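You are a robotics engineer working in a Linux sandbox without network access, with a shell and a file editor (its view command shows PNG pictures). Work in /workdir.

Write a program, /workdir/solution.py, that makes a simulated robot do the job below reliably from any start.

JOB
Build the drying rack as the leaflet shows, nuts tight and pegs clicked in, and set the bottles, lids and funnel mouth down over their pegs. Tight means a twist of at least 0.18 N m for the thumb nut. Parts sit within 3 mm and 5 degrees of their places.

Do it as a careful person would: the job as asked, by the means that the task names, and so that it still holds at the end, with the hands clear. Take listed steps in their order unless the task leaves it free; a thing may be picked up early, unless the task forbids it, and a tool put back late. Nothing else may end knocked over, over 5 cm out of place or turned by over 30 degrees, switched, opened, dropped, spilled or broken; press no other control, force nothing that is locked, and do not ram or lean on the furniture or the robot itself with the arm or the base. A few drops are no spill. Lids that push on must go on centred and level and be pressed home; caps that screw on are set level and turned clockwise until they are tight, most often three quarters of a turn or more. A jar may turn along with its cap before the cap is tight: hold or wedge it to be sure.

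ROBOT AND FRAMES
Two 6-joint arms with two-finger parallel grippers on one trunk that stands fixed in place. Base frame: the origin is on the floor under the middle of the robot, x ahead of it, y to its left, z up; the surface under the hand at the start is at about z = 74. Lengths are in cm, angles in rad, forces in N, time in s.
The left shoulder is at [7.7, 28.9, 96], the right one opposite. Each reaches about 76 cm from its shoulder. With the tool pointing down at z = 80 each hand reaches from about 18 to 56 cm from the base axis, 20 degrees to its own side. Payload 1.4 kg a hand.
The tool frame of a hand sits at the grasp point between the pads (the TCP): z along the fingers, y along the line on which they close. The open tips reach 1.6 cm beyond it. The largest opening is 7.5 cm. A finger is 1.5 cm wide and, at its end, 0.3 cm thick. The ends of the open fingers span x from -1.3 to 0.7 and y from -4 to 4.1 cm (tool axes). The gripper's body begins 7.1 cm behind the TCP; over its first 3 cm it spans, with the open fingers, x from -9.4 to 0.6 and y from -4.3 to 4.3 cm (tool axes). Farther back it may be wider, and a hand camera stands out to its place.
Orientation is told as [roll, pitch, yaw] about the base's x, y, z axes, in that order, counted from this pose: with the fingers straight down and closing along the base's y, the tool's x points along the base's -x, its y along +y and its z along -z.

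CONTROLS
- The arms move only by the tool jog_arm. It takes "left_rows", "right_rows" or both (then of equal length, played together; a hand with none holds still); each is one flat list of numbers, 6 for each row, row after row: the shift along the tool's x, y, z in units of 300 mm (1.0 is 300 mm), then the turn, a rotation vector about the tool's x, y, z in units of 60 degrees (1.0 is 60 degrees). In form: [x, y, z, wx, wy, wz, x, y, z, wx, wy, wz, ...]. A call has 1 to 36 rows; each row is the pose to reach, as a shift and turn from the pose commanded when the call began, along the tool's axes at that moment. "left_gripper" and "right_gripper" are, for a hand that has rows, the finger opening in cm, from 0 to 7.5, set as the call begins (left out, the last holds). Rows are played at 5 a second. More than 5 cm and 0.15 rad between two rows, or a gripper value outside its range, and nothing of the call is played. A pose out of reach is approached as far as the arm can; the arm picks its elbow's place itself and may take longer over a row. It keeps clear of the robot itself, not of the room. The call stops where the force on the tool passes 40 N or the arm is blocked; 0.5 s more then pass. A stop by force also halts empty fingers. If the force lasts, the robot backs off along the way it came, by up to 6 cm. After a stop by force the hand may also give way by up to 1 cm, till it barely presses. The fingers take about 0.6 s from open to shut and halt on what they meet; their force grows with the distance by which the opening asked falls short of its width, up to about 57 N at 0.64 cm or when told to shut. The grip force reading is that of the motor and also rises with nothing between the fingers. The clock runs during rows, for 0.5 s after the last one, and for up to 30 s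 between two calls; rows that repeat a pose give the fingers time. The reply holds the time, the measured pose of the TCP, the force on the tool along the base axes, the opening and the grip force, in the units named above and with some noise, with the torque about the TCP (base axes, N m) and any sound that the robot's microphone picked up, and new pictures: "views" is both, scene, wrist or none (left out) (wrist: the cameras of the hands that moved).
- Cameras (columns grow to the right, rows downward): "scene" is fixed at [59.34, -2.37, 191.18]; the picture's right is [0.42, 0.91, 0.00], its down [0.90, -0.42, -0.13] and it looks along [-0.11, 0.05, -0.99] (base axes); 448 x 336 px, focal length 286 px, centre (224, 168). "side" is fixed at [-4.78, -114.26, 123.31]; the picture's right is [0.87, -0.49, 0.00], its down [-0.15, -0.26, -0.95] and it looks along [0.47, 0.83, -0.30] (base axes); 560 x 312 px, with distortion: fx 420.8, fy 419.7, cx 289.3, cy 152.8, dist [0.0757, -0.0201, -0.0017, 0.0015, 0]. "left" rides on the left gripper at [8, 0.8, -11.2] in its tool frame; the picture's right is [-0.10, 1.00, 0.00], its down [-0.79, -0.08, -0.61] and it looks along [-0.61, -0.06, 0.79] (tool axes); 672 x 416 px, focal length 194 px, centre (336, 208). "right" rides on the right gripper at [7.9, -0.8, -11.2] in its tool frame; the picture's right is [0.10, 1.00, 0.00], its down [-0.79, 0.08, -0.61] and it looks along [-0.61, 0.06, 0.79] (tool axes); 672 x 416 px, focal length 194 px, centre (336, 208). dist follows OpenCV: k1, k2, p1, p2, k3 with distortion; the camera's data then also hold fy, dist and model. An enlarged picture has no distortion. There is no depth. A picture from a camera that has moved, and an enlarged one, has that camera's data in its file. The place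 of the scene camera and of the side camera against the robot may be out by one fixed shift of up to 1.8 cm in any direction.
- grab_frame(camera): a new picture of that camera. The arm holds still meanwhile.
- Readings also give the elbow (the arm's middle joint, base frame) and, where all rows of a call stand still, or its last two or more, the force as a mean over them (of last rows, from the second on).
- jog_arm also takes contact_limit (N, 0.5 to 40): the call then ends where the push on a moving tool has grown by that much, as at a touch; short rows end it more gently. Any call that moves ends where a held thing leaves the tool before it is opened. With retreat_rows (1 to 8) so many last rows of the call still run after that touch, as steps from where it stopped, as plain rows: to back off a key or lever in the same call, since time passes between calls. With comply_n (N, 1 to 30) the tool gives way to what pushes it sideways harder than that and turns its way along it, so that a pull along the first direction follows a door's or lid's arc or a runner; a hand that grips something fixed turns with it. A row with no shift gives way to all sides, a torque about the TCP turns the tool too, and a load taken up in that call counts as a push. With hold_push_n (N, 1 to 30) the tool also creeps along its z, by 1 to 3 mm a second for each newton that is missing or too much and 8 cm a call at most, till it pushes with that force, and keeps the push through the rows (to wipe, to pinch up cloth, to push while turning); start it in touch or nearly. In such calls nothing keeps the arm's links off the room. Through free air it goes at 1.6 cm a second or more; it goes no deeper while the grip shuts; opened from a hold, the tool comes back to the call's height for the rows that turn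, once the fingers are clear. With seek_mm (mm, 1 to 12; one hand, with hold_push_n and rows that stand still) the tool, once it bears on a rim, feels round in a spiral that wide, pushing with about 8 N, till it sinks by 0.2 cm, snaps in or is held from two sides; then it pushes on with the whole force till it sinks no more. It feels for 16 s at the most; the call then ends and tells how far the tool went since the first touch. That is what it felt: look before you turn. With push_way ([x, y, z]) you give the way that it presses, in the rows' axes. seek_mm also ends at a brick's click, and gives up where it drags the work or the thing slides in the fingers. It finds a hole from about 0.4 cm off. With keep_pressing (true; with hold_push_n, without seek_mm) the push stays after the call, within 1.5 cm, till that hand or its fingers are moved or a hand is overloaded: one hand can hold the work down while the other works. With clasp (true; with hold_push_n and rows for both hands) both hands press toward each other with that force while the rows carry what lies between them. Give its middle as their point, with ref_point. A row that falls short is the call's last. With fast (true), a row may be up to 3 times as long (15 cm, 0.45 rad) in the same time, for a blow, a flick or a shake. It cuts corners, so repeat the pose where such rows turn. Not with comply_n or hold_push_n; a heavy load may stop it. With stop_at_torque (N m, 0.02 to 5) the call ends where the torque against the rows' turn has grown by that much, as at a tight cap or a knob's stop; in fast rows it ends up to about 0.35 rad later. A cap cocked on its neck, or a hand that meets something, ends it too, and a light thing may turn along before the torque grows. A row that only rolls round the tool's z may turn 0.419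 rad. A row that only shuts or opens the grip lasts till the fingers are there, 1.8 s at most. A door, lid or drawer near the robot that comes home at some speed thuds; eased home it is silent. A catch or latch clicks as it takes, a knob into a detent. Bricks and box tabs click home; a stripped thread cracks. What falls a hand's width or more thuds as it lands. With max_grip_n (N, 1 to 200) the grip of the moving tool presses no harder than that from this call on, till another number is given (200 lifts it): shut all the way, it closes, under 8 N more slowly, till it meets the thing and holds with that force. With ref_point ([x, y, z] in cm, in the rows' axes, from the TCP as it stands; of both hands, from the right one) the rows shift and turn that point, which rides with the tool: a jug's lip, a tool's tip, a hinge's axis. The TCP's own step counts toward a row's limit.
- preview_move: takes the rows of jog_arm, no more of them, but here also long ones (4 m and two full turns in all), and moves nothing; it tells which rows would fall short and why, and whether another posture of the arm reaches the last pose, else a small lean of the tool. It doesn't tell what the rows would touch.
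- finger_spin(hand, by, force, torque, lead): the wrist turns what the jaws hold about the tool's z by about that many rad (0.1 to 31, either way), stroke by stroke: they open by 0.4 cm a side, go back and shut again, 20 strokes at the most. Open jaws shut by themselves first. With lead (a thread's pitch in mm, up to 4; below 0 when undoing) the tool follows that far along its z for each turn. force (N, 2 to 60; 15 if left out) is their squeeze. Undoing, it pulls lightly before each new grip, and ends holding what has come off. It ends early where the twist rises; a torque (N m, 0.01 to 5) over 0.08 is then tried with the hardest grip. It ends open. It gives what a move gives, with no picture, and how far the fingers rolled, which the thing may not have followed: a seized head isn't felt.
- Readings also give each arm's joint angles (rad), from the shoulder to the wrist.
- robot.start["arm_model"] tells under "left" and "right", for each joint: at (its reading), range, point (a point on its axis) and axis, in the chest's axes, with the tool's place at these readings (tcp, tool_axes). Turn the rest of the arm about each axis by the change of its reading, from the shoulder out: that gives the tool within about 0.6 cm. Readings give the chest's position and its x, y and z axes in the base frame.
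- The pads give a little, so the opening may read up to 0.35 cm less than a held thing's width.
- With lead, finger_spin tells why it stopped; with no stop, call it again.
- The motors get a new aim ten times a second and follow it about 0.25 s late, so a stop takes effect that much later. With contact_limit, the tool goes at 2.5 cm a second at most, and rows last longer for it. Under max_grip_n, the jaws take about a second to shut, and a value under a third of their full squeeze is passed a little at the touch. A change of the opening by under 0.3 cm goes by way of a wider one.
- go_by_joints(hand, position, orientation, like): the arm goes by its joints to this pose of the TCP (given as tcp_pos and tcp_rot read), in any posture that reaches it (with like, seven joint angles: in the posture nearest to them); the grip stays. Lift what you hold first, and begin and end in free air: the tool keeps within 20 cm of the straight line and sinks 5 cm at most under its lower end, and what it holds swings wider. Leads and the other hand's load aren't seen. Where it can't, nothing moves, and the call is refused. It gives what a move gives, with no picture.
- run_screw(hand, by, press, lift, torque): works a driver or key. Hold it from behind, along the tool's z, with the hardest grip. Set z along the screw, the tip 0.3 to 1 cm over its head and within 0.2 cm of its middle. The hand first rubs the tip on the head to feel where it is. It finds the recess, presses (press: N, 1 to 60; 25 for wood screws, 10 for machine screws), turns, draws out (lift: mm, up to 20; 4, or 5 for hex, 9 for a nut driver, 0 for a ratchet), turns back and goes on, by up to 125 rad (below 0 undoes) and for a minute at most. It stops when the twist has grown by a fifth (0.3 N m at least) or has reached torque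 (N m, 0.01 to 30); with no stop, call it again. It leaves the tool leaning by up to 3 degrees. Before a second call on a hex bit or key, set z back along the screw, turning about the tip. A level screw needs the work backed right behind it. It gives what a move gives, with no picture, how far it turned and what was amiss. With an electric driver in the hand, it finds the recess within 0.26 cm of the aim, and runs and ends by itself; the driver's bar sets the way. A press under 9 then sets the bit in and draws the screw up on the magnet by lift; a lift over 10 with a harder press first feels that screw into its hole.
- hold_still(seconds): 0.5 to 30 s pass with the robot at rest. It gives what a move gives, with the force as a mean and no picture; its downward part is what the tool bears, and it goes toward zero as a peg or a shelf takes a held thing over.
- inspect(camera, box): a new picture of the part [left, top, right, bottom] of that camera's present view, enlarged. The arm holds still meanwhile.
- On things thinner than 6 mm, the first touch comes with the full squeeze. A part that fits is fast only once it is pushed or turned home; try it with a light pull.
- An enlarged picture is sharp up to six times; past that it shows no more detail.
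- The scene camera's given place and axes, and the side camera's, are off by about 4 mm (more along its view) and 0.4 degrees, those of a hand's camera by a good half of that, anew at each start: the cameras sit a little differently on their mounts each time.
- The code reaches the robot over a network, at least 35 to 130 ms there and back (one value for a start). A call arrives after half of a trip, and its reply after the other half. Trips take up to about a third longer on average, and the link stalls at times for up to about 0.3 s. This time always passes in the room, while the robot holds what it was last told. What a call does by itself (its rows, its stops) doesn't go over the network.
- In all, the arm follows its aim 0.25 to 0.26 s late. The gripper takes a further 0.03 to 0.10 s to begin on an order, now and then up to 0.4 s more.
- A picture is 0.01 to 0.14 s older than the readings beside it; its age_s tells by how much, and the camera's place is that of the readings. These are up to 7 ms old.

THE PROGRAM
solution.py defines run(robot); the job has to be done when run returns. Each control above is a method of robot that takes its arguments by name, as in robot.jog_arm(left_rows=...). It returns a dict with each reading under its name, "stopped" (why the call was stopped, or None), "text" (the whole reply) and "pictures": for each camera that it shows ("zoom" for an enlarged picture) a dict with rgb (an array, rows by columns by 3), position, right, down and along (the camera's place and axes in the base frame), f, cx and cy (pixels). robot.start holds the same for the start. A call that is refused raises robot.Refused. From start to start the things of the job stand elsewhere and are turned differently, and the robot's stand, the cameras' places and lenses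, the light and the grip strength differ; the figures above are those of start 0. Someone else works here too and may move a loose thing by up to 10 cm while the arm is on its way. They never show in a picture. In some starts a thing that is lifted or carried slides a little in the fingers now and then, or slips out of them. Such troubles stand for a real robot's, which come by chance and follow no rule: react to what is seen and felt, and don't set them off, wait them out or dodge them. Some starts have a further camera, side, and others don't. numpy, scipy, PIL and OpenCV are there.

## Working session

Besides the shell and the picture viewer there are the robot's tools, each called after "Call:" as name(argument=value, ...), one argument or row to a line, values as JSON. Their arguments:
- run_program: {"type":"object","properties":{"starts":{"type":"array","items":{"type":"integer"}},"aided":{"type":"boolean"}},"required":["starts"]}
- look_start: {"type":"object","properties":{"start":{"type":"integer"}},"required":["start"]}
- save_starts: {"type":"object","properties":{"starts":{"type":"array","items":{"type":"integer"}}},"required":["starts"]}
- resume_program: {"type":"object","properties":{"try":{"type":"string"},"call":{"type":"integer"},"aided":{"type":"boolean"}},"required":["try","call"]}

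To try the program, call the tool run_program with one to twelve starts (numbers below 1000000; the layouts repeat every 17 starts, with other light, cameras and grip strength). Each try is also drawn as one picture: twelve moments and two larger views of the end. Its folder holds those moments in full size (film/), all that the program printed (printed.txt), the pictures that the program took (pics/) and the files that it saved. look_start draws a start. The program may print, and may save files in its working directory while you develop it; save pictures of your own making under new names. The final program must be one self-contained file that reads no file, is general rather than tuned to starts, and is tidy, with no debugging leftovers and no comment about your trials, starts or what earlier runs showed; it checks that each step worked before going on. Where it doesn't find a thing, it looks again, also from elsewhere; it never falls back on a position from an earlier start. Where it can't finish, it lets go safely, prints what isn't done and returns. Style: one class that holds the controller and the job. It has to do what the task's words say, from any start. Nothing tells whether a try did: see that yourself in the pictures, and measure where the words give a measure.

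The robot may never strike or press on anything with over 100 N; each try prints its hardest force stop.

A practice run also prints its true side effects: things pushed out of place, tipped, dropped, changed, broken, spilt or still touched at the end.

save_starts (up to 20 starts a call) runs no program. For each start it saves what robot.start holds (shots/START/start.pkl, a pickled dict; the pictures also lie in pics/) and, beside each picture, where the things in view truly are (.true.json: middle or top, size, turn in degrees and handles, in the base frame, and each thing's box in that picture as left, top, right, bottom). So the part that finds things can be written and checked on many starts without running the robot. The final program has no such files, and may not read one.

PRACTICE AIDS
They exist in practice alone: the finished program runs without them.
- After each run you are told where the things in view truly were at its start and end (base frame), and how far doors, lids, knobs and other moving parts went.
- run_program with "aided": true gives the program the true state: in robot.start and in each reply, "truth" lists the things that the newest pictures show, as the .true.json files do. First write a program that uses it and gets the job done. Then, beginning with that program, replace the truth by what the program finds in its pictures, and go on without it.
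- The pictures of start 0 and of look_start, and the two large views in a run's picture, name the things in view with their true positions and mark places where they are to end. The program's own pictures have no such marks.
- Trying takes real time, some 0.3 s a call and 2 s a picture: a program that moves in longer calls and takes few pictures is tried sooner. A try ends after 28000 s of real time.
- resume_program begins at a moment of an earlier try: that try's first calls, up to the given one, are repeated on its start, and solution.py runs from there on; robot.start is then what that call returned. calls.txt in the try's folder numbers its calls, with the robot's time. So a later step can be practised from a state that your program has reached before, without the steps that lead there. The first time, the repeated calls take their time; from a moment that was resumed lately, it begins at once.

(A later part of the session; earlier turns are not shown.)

```bash
cd /workdir; cat src/30_arm.py; cat dev/t_data.py; cat dev/cam.py; cat dev/mont.py
```

```text
    # ------------------------------------------------------------------ kinematics

    @staticmethod
    def joint_frames(hand, joints):
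        """The frames of the six joints and, last, of the tool. Works on stacks of postures."""
        joints = np.asarray(joints, float)
        pose, frames = frame([6, 30 * SIDE[hand], 96]), []
        for index, axis in enumerate(JOINT_AXES):
            link = frame(np.broadcast_to(LINKS[index], joints.shape[:-1] + (3,)))
            a, b = (axis + 1) % 3, (axis + 2) % 3
            link[..., a, a] = link[..., b, b] = np.cos(joints[..., index])
            link[..., b, a] = np.sin(joints[..., index])
            link[..., a, b] = -link[..., b, a]
            pose = pose @ link
            frames.append(pose)
        return frames + [pose @ FLANGE]

    def forward(self, hand, joints):
        return self.joint_frames(hand, joints)[-1]

    @staticmethod
    def inverse(hand, tool):
        """The joint angles that give tool poses, and how far these keep from the joints' ends."""
        wrist = (tool @ invert(FLANGE))[..., :3, 3] - [6, 30 * SIDE[hand], 96]
        yaw = np.arctan2(wrist[..., 1], wrist[..., 0])
        cos, sin = np.cos(yaw), np.sin(yaw)
        x, y, z = (tool[..., :3, index] for index in range(3))
        swing = np.arcsin(np.clip(cos * z[..., 1] - sin * z[..., 0], -1, 1))
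        pitch = np.arctan2(-z[..., 2], cos * z[..., 0] + sin * z[..., 1])
        normal = np.stack([np.sin(pitch) * cos, np.sin(pitch) * sin, np.cos(pitch)], -1)
        roll = np.arctan2((y * normal).sum(-1), -(x * normal).sum(-1))
        out = np.hypot(wrist[..., 0], wrist[..., 1]) - LINKS[1, 0] - LINKS[4, 0] * np.cos(pitch)
        high = wrist[..., 2] + LINKS[4, 0] * np.sin(pitch)
        upper, lower = np.linalg.norm(LINKS[2:4], axis=1)
        bend = np.arccos(np.clip((out ** 2 + high ** 2 - upper ** 2 - lower ** 2) / (2 * upper * lower), -1, 1))
        shoulder = np.arctan2(out, high) - np.arctan2(lower * np.sin(bend), upper + lower * np.cos(bend))
        elbow = bend - np.arctan2(LINKS[3, 0], LINKS[3, 2])
        joints = np.stack([yaw, shoulder, elbow, pitch - shoulder - elbow, swing, roll], -1)
        return joints, np.minimum(joints - JOINT_LOW, JOINT_HIGH - joints).min(-1)

    def jacobian(self, hand, joints, point):
        """Shift (cm) of a point on the tool, and the tool's turn, per rad of each joint."""
        frames = self.joint_frames(hand, joints)
        axes = np.array([frames[index][:3, axis] for index, axis in enumerate(JOINT_AXES)])
        levers = point - np.array([pose[:3, 3] for pose in frames[:6]])
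        return np.hstack([np.cross(axes, levers), axes]).T

    def bending(self, hand, joints):
        """How far the arm's own weight bends each joint beyond its reading."""
        frames = self.joint_frames(hand, joints)
        origins = [pose[..., :3, 3] for pose in frames]
        middles = [(origins[index] + origins[index + 1]) / 2 for index in range(5)]
        middles.append(carry(frames[5], [7, 0, 0]))
        torques = []
        for index, axis in enumerate(JOINT_AXES):
            moment = sum(LINK_MASSES[k] * (middles[k] - origins[index]) for k in range(index, 6))
            torques.append((np.cross(moment, -0.0981 * UP) * frames[index][..., :3, axis]).sum(-1))
        return FLEX * np.stack(torques, -1)

    def true_joints(self, arm, joints):
        return joints + arm.offsets + self.bending(arm.name, joints) + np.eye(6)[0] * arm.play

    def tool(self, arm):
        """Where the tool truly is."""
        return self.forward(arm.name, self.true_joints(arm, arm.joints))

    def joints_for(self, arm, tool):
        """The joint readings at which the tool truly has these poses, and their room to the ends."""
        joints, room = self.inverse(arm.name, tool)
        joints = joints - arm.offsets - self.bending(arm.name, joints)
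        return joints, np.minimum(room + 0.05, np.minimum(joints - JOINT_LOW, JOINT_HIGH - joints).min(-1))

    # ------------------------------------------------------------------ motion

    def note_joints(self, arm, joints):
        arm.play = np.clip(arm.play - (joints[0] - arm.joints[0]), -YAW_PLAY, YAW_PLAY)
        arm.joints = joints

    def read(self, reply):
        """Takes in the readings of a reply."""
        self.reply = reply
        for name, arm in self.arms.items():
            if name + "_tcp_pos" in reply:
                rotation = Rotation.from_euler("xyz", reply[name + "_tcp_rot"]).as_matrix() @ FINGERS_DOWN
                self.note_joints(arm, self.inverse(name, frame(reply[name + "_tcp_pos"], rotation))[0])
                arm.gap = reply[name + "_finger_gap"]
                arm.force = np.array(reply[name + "_ft_force"])
                arm.moment = np.array(reply[name + "_moment"])
        return reply

    def play(self, arm, commands, grip=None, **options):
        """Sends joint commands, one a row, as rows of jog_arm. Tells whether all of them ran."""
        commands = np.clip(np.atleast_2d(commands), JOINT_LOW, JOINT_HIGH)
        poses = self.forward(arm.name, np.vstack([arm.command, commands]))
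        steps = difference(poses[1:], poses[:-1])
        pieces = np.ceil(np.maximum(np.linalg.norm(steps[:, :3], axis=1) / 4.8,
                                    np.linalg.norm(steps[:, 3:], axis=1) / 0.144) + 1e-6).astype(int)
        commands = np.vstack([np.linspace(a, b, count + 1)[1:] for a, b, count
                              in zip(np.vstack([arm.command, commands]), commands, pieces)])
        if grip is not None:
            options[arm.name + "_gripper"] = float(np.clip(grip, 0, 7.5))
        self.heard = ""
        while len(commands):
            poses = invert(self.forward(arm.name, arm.command)) @ self.forward(arm.name, commands[:36])
            rows = difference(poses, np.eye(4))
            far = np.flatnonzero(np.linalg.norm(rows[:, 3:], axis=1) > 2.7)
            rows = rows[:far[0]] if len(far) else rows
            options[arm.name + "_rows"] = (rows / np.repeat([30, 60 * DEG], 3)).ravel().tolist()
            reply = self.read(self.robot.jog_arm(**options))
            self.heard += reply["text"].lower()
            arm.command, commands = commands[len(rows) - 1], commands[len(rows):]
            if reply["stopped"] or "out of reach" in reply["text"]:
                arm.command, arm.bias, arm.lean = arm.joints.copy(), np.zeros(6), np.zeros(6)
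                return False
        return True

    def follow(self, arm, path, speed=20.0, grip=None, rest=0, learn=True):
        """Moves through postures, easing in and out, with the command led ahead of the friction."""
        path = np.vstack([arm.joints, path])
        dense = np.vstack([path[:1]] + [np.linspace(a, b, 7)[1:] for a, b in zip(path, path[1:])])
        poses = self.forward(arm.name, dense)
        steps = difference(poses[1:], poses[:-1])
        clock = np.r_[0, np.cumsum(1e-6 + np.maximum(np.linalg.norm(steps[:, :3], axis=1) / speed,
                                                     np.linalg.norm(steps[:, 3:], axis=1) / 0.68))]
        ramp = min(0.5, clock[-1])
        times = np.linspace(0, clock[-1] + ramp, int(np.ceil((clock[-1] + ramp) * 5)) + 1)[1:]
        done = (times ** 2 - np.maximum(times - ramp, 0) ** 2 - np.maximum(times - clock[-1], 0) ** 2) / (2 * ramp)
        wanted = np.stack([np.interp(done, clock, dense[:, index]) for index in range(6)], 1)
        commands, turning_point, lean = [], arm.joints.copy(), arm.lean.copy()
        for joints in wanted:
            moved = np.abs(joints - turning_point) > 0.035 * DEG
            lean = np.where(moved, np.sign(joints - turning_point), lean)
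            turning_point = np.where(moved, joints, turning_point)
            commands.append(joints + arm.bias + lean * DEAD_BAND)
        if not self.play(arm, commands + commands[-1:] * rest, grip):
            return False
        arm.lean = lean
        if learn:
            arm.bias = np.clip(arm.command - arm.joints - lean * DEAD_BAND, -2.5 * DEG, 2.5 * DEG)
        return True

    def line(self, arm, goal, start=None):
        """The postures on a straight way of the tool."""
        start = self.tool(arm) if start is None else start
        step = difference(goal, start)
        count = 1 + int(np.linalg.norm(step[:3]) / 1.5 + np.linalg.norm(step[3:]) / 0.15)
        path = self.joints_for(arm, nudged(start, np.arange(1, count + 1)[:, None] / count * step))[0]
        shift = path[-1, 0] - arm.joints[0] - arm.play
        path[:, 0] -= -np.sign(shift) * YAW_PLAY if abs(shift) > 0.035 * DEG else arm.play
        return path

    def slide(self, arm, goal, speed=8.0, **options):
        return self.follow(arm, self.line(arm, goal), speed, **options)

    def settle(self, arm, goal, within=0.08, tries=4):
        """Corrects the tool's place in free air till it is this near to the goal."""
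        for _ in range(tries):
            miss = difference(goal, self.tool(arm))
            if np.linalg.norm(miss[:3]) + 3 * np.linalg.norm(miss[3:]) < within:
                return True
            self.slide(arm, goal)
        return np.linalg.norm(difference(goal, self.tool(arm))[:3]) < 2 * within

    def fingers(self, arm, gap, **options):
        self.play(arm, [arm.command] * 2, gap, **options)

    def anchor(self, arm):
        """Makes the pose that the robot holds as commanded known again. Only in free air."""
        tool = self.forward(arm.name, arm.joints)
        angles = Rotation.from_matrix(tool[:3, :3] @ FINGERS_DOWN).as_euler("xyz")
        command = arm.joints.copy()
        try:
            self.read(self.robot.go_by_joints(hand=arm.name, position=tool[:3, 3].tolist(), orientation=angles.tolist(),
                                              like=self.reply[arm.name + "_joint angles"]))
        except self.robot.Refused:
            return
        arm.command, arm.bias, arm.lean = command, np.zeros(6), np.zeros(6)


import sys,pickle,time
def run(robot):
    sys.stdout=open('out.txt','w');np.set_printoptions(precision=2,suppress=True,linewidth=200)
    s=DryingRack(robot);T={t['name']:t for t in robot.start['truth']};pan=np.array(T['drip pan']['centre']);data=[]
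    def keep(tag,h,r):
        p=list(r['pictures'].values())[0];p=dict(p);p['rgb']=cv2.imencode('.png',p['rgb'])[1]
        a=s.arms.get(h);data.append((tag,h,p,None if a is None else (a.joints.copy(),a.play,a.gap)))
    for h,a in s.arms.items():
        j=a.joints.copy();t=time.time();s.anchor(a);print('anchor',np.degrees(a.joints-j),s.reply['time_s'],time.time()-t)
        s.follow(a,[PARKED*[SIDE[h],1,1,1,1,1]],grip=0.3);print(s.tool(a)[:3,3],np.degrees(a.bias))
    r=robot.grab_frame(camera='scene');keep('wide','scene',r);P=r['pictures']['scene']
    for dx,dy in itertools.product((-12,14),(-38,-13,13,38)):
        d=pan+[dx,dy,0]-P['position'];z=d@P['along'];u=P['cx']+P['f']*(d@P['right'])/z;v=P['cy']+P['f']*(d@P['down'])/z
        hh=P['f']*19/z;w=hh*4/3;u=np.clip(u,w,448-w);v=np.clip(v,hh,336-hh)
        keep('tile','scene',robot.inspect(camera='scene',box=[int(u-w),int(v-hh),int(u+w),int(v+hh)]))
    for h,a in s.arms.items():
        k=SIDE[h]
        for x,y,z,yaw,tilt in ((-14,36,96,15,0),(-3,36,95,0,25),(-6,26,95,-70,15),(-3,14,95,-10,28),(-14,14,96,-30,0),(-10,20,94,50,15)):
            p=np.array([max(pan[0]+x,24),pan[1]+k*y,z]);
            for t in range(tilt,60,5):
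                g=frame(p,turn(k*yaw*DEG*UP)@turn([0,-t*DEG,0])@FINGERS_DOWN);j,room=s.inverse(h,g)
                if room>.06:break
            else: print('skip',h,p);continue
            s.follow(a,[j]);print(h,t,difference(s.tool(a),s.forward(h,s.true_joints(a,j)))[:3],np.degrees(a.bias),s.reply['time_s'])
            keep('wide',h,robot.grab_frame(camera=h))
            for b in ([20,0,356,208],[316,0,652,208]): keep('tile',h,robot.inspect(camera=h,box=b))
        s.follow(a,[PARKED*[k,1,1,1,1,1]])
    pickle.dump((robot.start['truth'],data),open('data.pkl','wb'))
import numpy as np,cv2,json
from kin import *
def load(f):
    d=json.load(open(f[:-4]+'.json'));d={k:(np.array(v,float) if isinstance(v,list) else v) for k,v in d.items()}
    d['rgb']=cv2.imread(f)[...,::-1].copy();return d
def camR(p):
    M=np.c_[p['right'],p['down'],p['along']];u,s,v=np.linalg.svd(M);return u@v
def proj(p,X,C=None,R=None):
    C=p['position'] if C is None else C;R=camR(p) if R is None else R
    x=(np.asarray(X,float)-C)@R
    return np.stack([p['cx']+p['f']*x[...,0]/x[...,2],p['cy']+p['f']*x[...,1]/x[...,2]],-1)
def back(p,uv,z,C=None,R=None):
    C=p['position'] if C is None else C;R=camR(p) if R is None else R
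    uv=np.asarray(uv,float);d=np.stack([(uv[...,0]-p['cx'])/p['f'],(uv[...,1]-p['cy'])/p['f'],np.ones(uv.shape[:-1])],-1)@R.T
    return C+d*((z-C[2])/d[...,2])[...,None]
def ortho(p,x0,x1,y0,y1,z,res=.05):
    X,Y=np.meshgrid(np.arange(x1,x0,-res),np.arange(y1,y0,-res),indexing='ij')
    uv=proj(p,np.stack([X,Y,np.full_like(X,z)],-1)).astype(np.float32)-.5
    return cv2.remap(p['rgb'],uv[...,0],uv[...,1],cv2.INTER_CUBIC)
def holes(rgb,kind):
    f=rgb.astype(np.float32)+2
    r,g,b=f[...,0],f[...,1],f[...,2]
    if kind=='deck': sc=(g-np.maximum(r,b))/g;m=(sc>.25)&(g>40);val=g-np.maximum(r,b)
    else: sc=(r-b)/r;m=(sc>.33)&(r>70)&(g>b)&(g>.45*r)&(g<.85*r);val=r
    n,lab,st,_=cv2.connectedComponentsWithStats(m.astype(np.uint8))
    out=[]
    for i in np.argsort(-st[1:,4])[:3]+1:
        if st[i,4]<400: break
        cs,hi=cv2.findContours((lab==i).astype(np.uint8),cv2.RETR_CCOMP,cv2.CHAIN_APPROX_NONE)
        for c,h in zip(cs,hi[0]):
            if h[3]<0 or len(c)<6: continue
            mk=np.zeros(m.shape,np.uint8);cv2.drawContours(mk,[c],0,1,-1)
            m1=cv2.dilate(mk,np.ones((3,3)));m2=cv2.dilate(m1,np.ones((3,3)))
            v=g if kind=='deck' else r
            bg=np.median(v[(m2>0)&(m1==0)]);lo=v[mk>0].min()
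            if lo>.7*bg: continue
            w=np.clip((bg*.92-v)/(bg*.92-max(lo,.45*bg)),0,1)*m1
            yy,xx=np.nonzero(m1);w=w[yy,xx]
            out.append([(xx*w).sum()/w.sum()+.5,(yy*w).sum()/w.sum()+.5,w.sum()])
    return np.array(out).reshape(-1,3)
import sys,glob
from PIL import Image,ImageDraw
out,cols,w=sys.argv[1],int(sys.argv[2]),int(sys.argv[3]);fs=sys.argv[4:]
ims=[Image.open(f).convert('RGB') for f in fs]
ims=[i.resize((w,int(i.height*w/i.width)),Image.LANCZOS) for i in ims]
h=max(i.height for i in ims);rows=(len(ims)+cols-1)//cols
m=Image.new('RGB',(w*cols,h*rows))
for k,(i,f) in enumerate(zip(ims,fs)):
    ImageDraw.Draw(i).text((3,3),f.split('/')[-1],fill=(255,0,255));m.paste(i,((k%cols)*w,(k//cols)*h))
m.save(out)
```

View /workdir/start0/pics/000_scene.png

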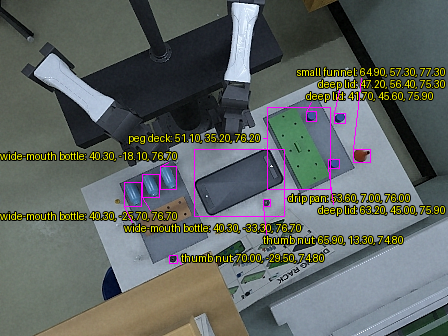

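```bash
cd /workdir; cat > dev/data.py <<'E'
import pickle,cv2,numpy as np
def load(s,run='008'):
    truth,data=pickle.load(open(f'/workdir/runs/{run}_start{s}/data.pkl','rb'))
    for tag,cam,p,j in data:
        p['rgb']=cv2.imdecode(p['rgb'],1)
        for k in ('position','right','down','along'):p[k]=np.array(p[k],float)
    return truth,data
def mont(ims,cols,out,w=None):
    if w: ims=[cv2.resize(i,(w,int(i.shape[0]*w/i.shape[1])),interpolation=cv2.INTER_AREA if w<i.shape[1] else cv2.INTER_CUBIC) for i in ims]
    H=max(i.shape[0] for i in ims);W=max(i.shape[1] for i in ims);rows=(len(ims)+cols-1)//cols
    m=np.zeros((H*rows,W*cols,3),np.uint8)
    for k,i in enumerate(ims): m[k//cols*H:k//cols*H+i.shape[0],k%cols*W:k%cols*W+i.shape[1]]=i
    cv2.imwrite(out,m[...,::-1])
E
cd dev; python3 -c "
from data import *
t,d=load(1)
for x in t: print(x['name'],x['centre'],x['size'],x.get('yaw'),x.get('tilt'))
mont([p['rgb'] for tag,c,p,j in d if c=='scene'],3,'/tmp/a.png')
mont([p['rgb'] for tag,c,p,j in d if c=='right' and tag=='wide'],2,'/tmp/b.png')
"
```

```text
drip pan [48.6, -3.0, 76.0] [34.0, 15.6, 4.0] -90.0 0
peg deck [46.4, 23.6, 76.2] [31.6, 12.8, 3.2] 0.0 0
wide-mouth bottle [35.3, -28.1, 76.7] [4.2, 4.2, 8.8] 90.0 90
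deep lid [26.0, 40.3, 75.3] [3.6, 3.6, 2.7] 65.0 0
wide-mouth bottle [35.3, -35.7, 76.7] [4.2, 4.2, 8.8] 90.0 90
deep lid [52.8, 47.3, 75.3] [3.6, 3.6, 2.7] 161.0 0
wide-mouth bottle [35.3, -43.3, 76.7] [4.2, 4.2, 8.8] 90.0 90
deep lid [33.3, 46.3, 75.3] [3.6, 3.6, 2.7] -154.0 0
small funnel [60.2, 46.5, 77.3] [5.6, 5.3, 6.6] 169.0 0
thumb nut [27.6, -39.8, 75.0] [2.8, 2.8, 1.6] -176.0 14
thumb nut [73.8, -45.6, 74.8] [2.8, 2.8, 1.6] 146.0 0
long peg [59.5, -53.0, 77.4] [1.9, 1.9, 6.9] -17.0 0
long peg [48.1, -50.3, 74.9] [1.9, 1.9, 6.9] -10.0 99
long peg [64.8, -34.3, 77.4] [1.9, 1.9, 6.9] -117.0 0
long peg [52.8, -52.8, 77.4] [1.9, 1.9, 6.9] 126.0 0
short peg [71.8, -37.8, 75.6] [1.9, 1.9, 3.3] 32.0 0
```

View /tmp/a.png

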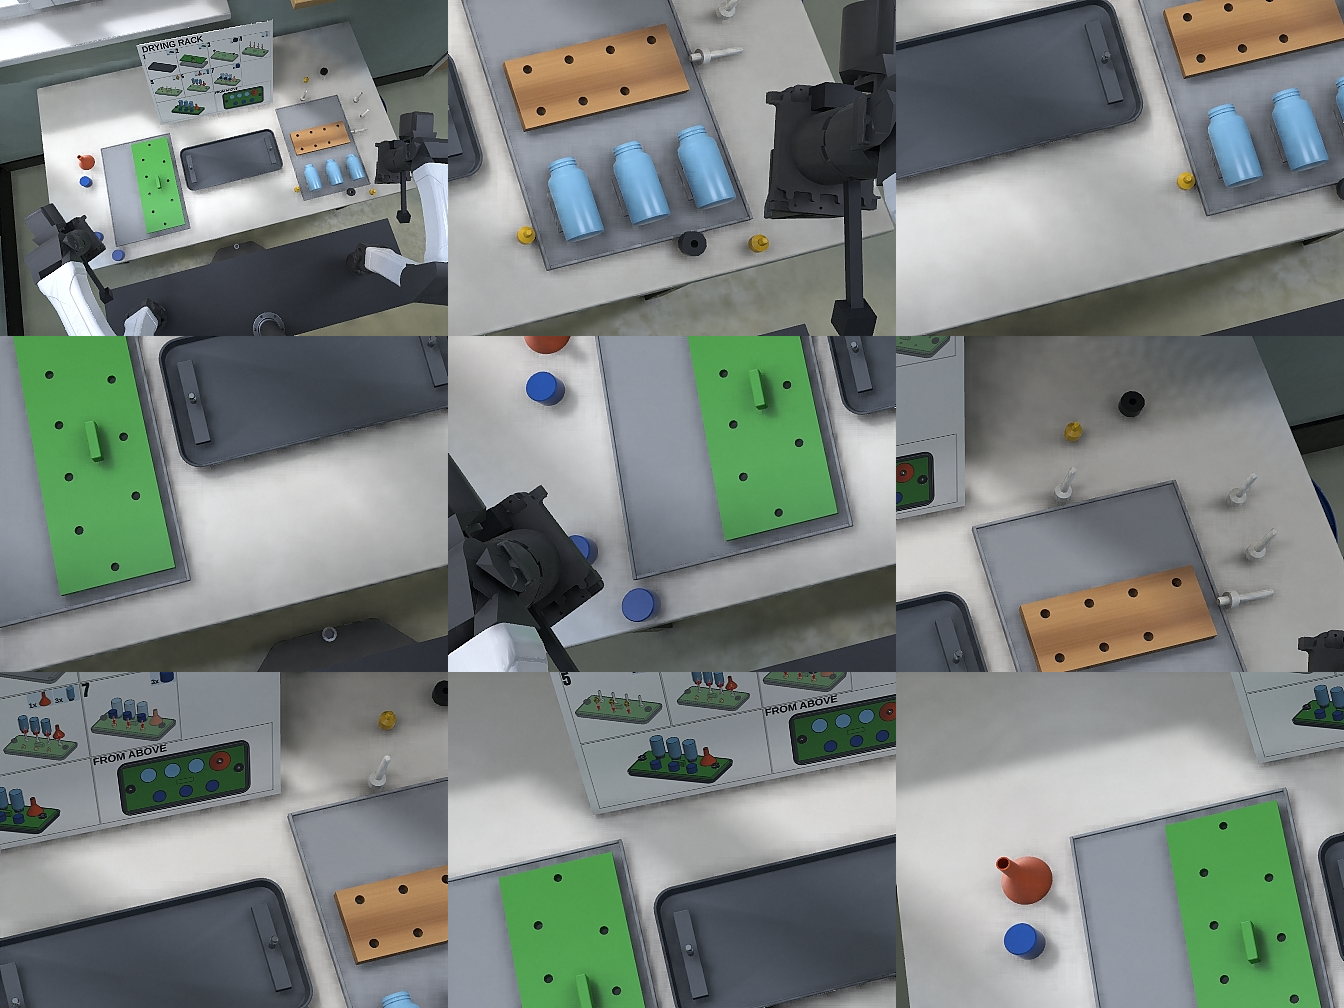

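View /tmp/b.png

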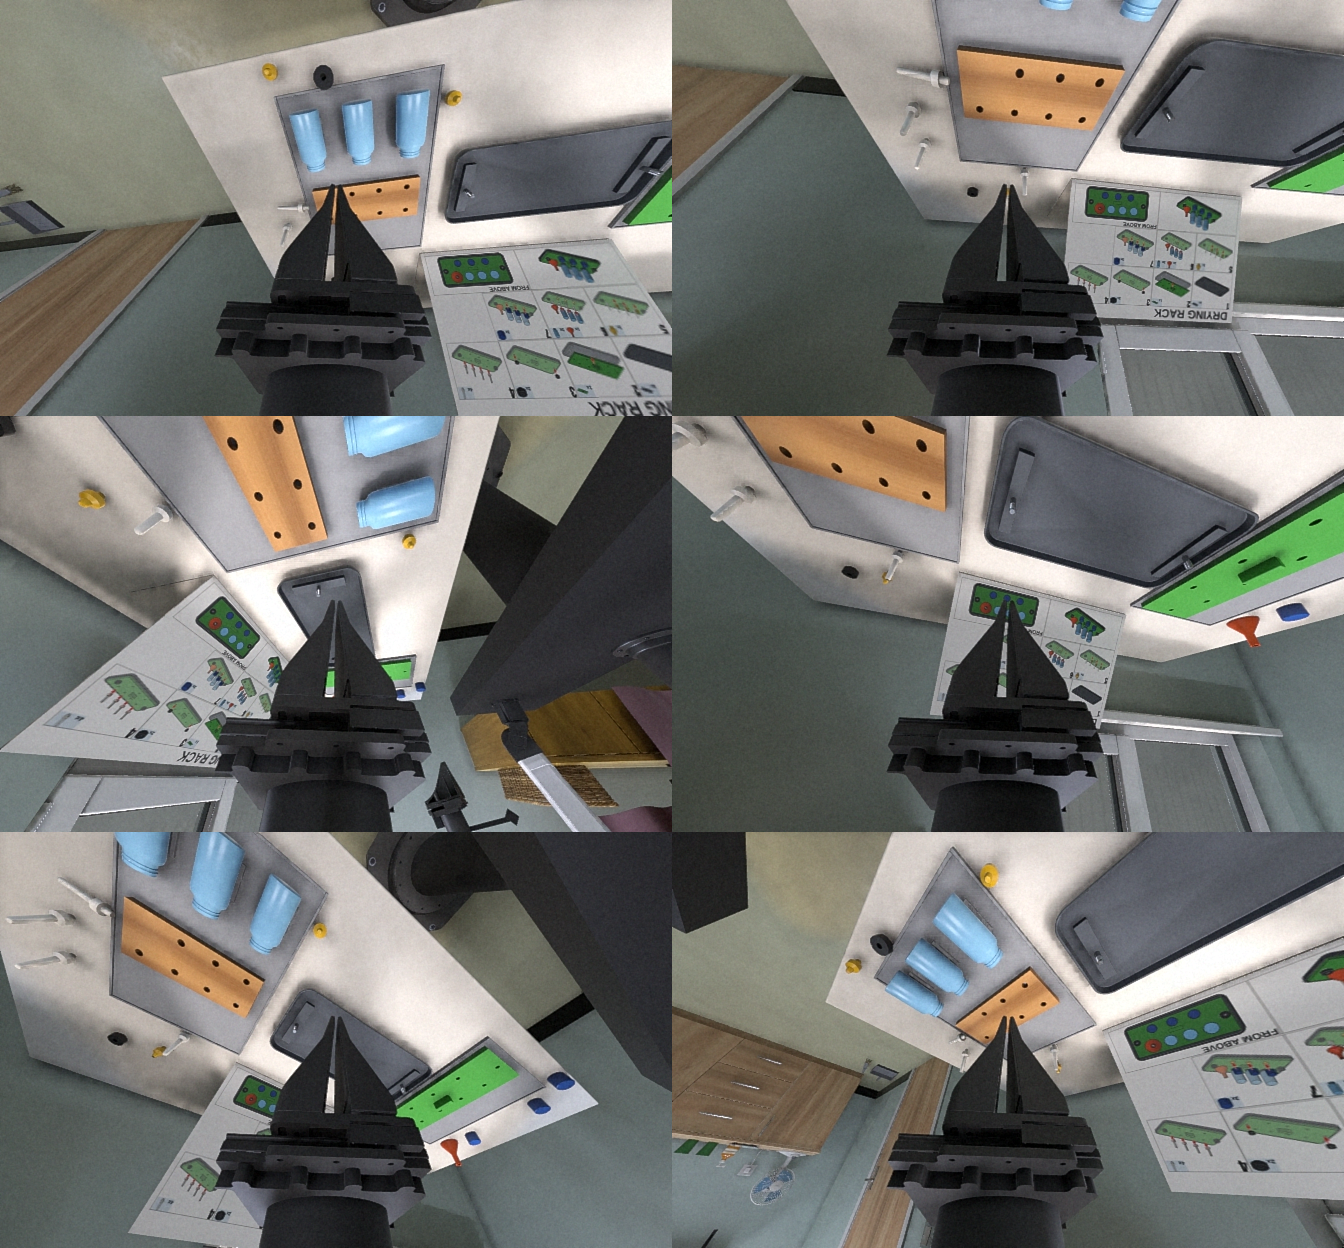

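```bash
cd /workdir/dev; python3 -c "
from data import *
S=[0,2,3,5,6,8,10,12,13,15,16]
a=[];b=[]
for s in S:
    t,d=load(s)
    a.append(d[0][2]['rgb'])
    b.append([p['rgb'] for tag,c,p,j in d if c=='right' and tag=='wide'][4])
mont(a,4,'/tmp/a.png',400)
mont(b,3,'/tmp/b.png',560)
"
```

```text
(no output)
```

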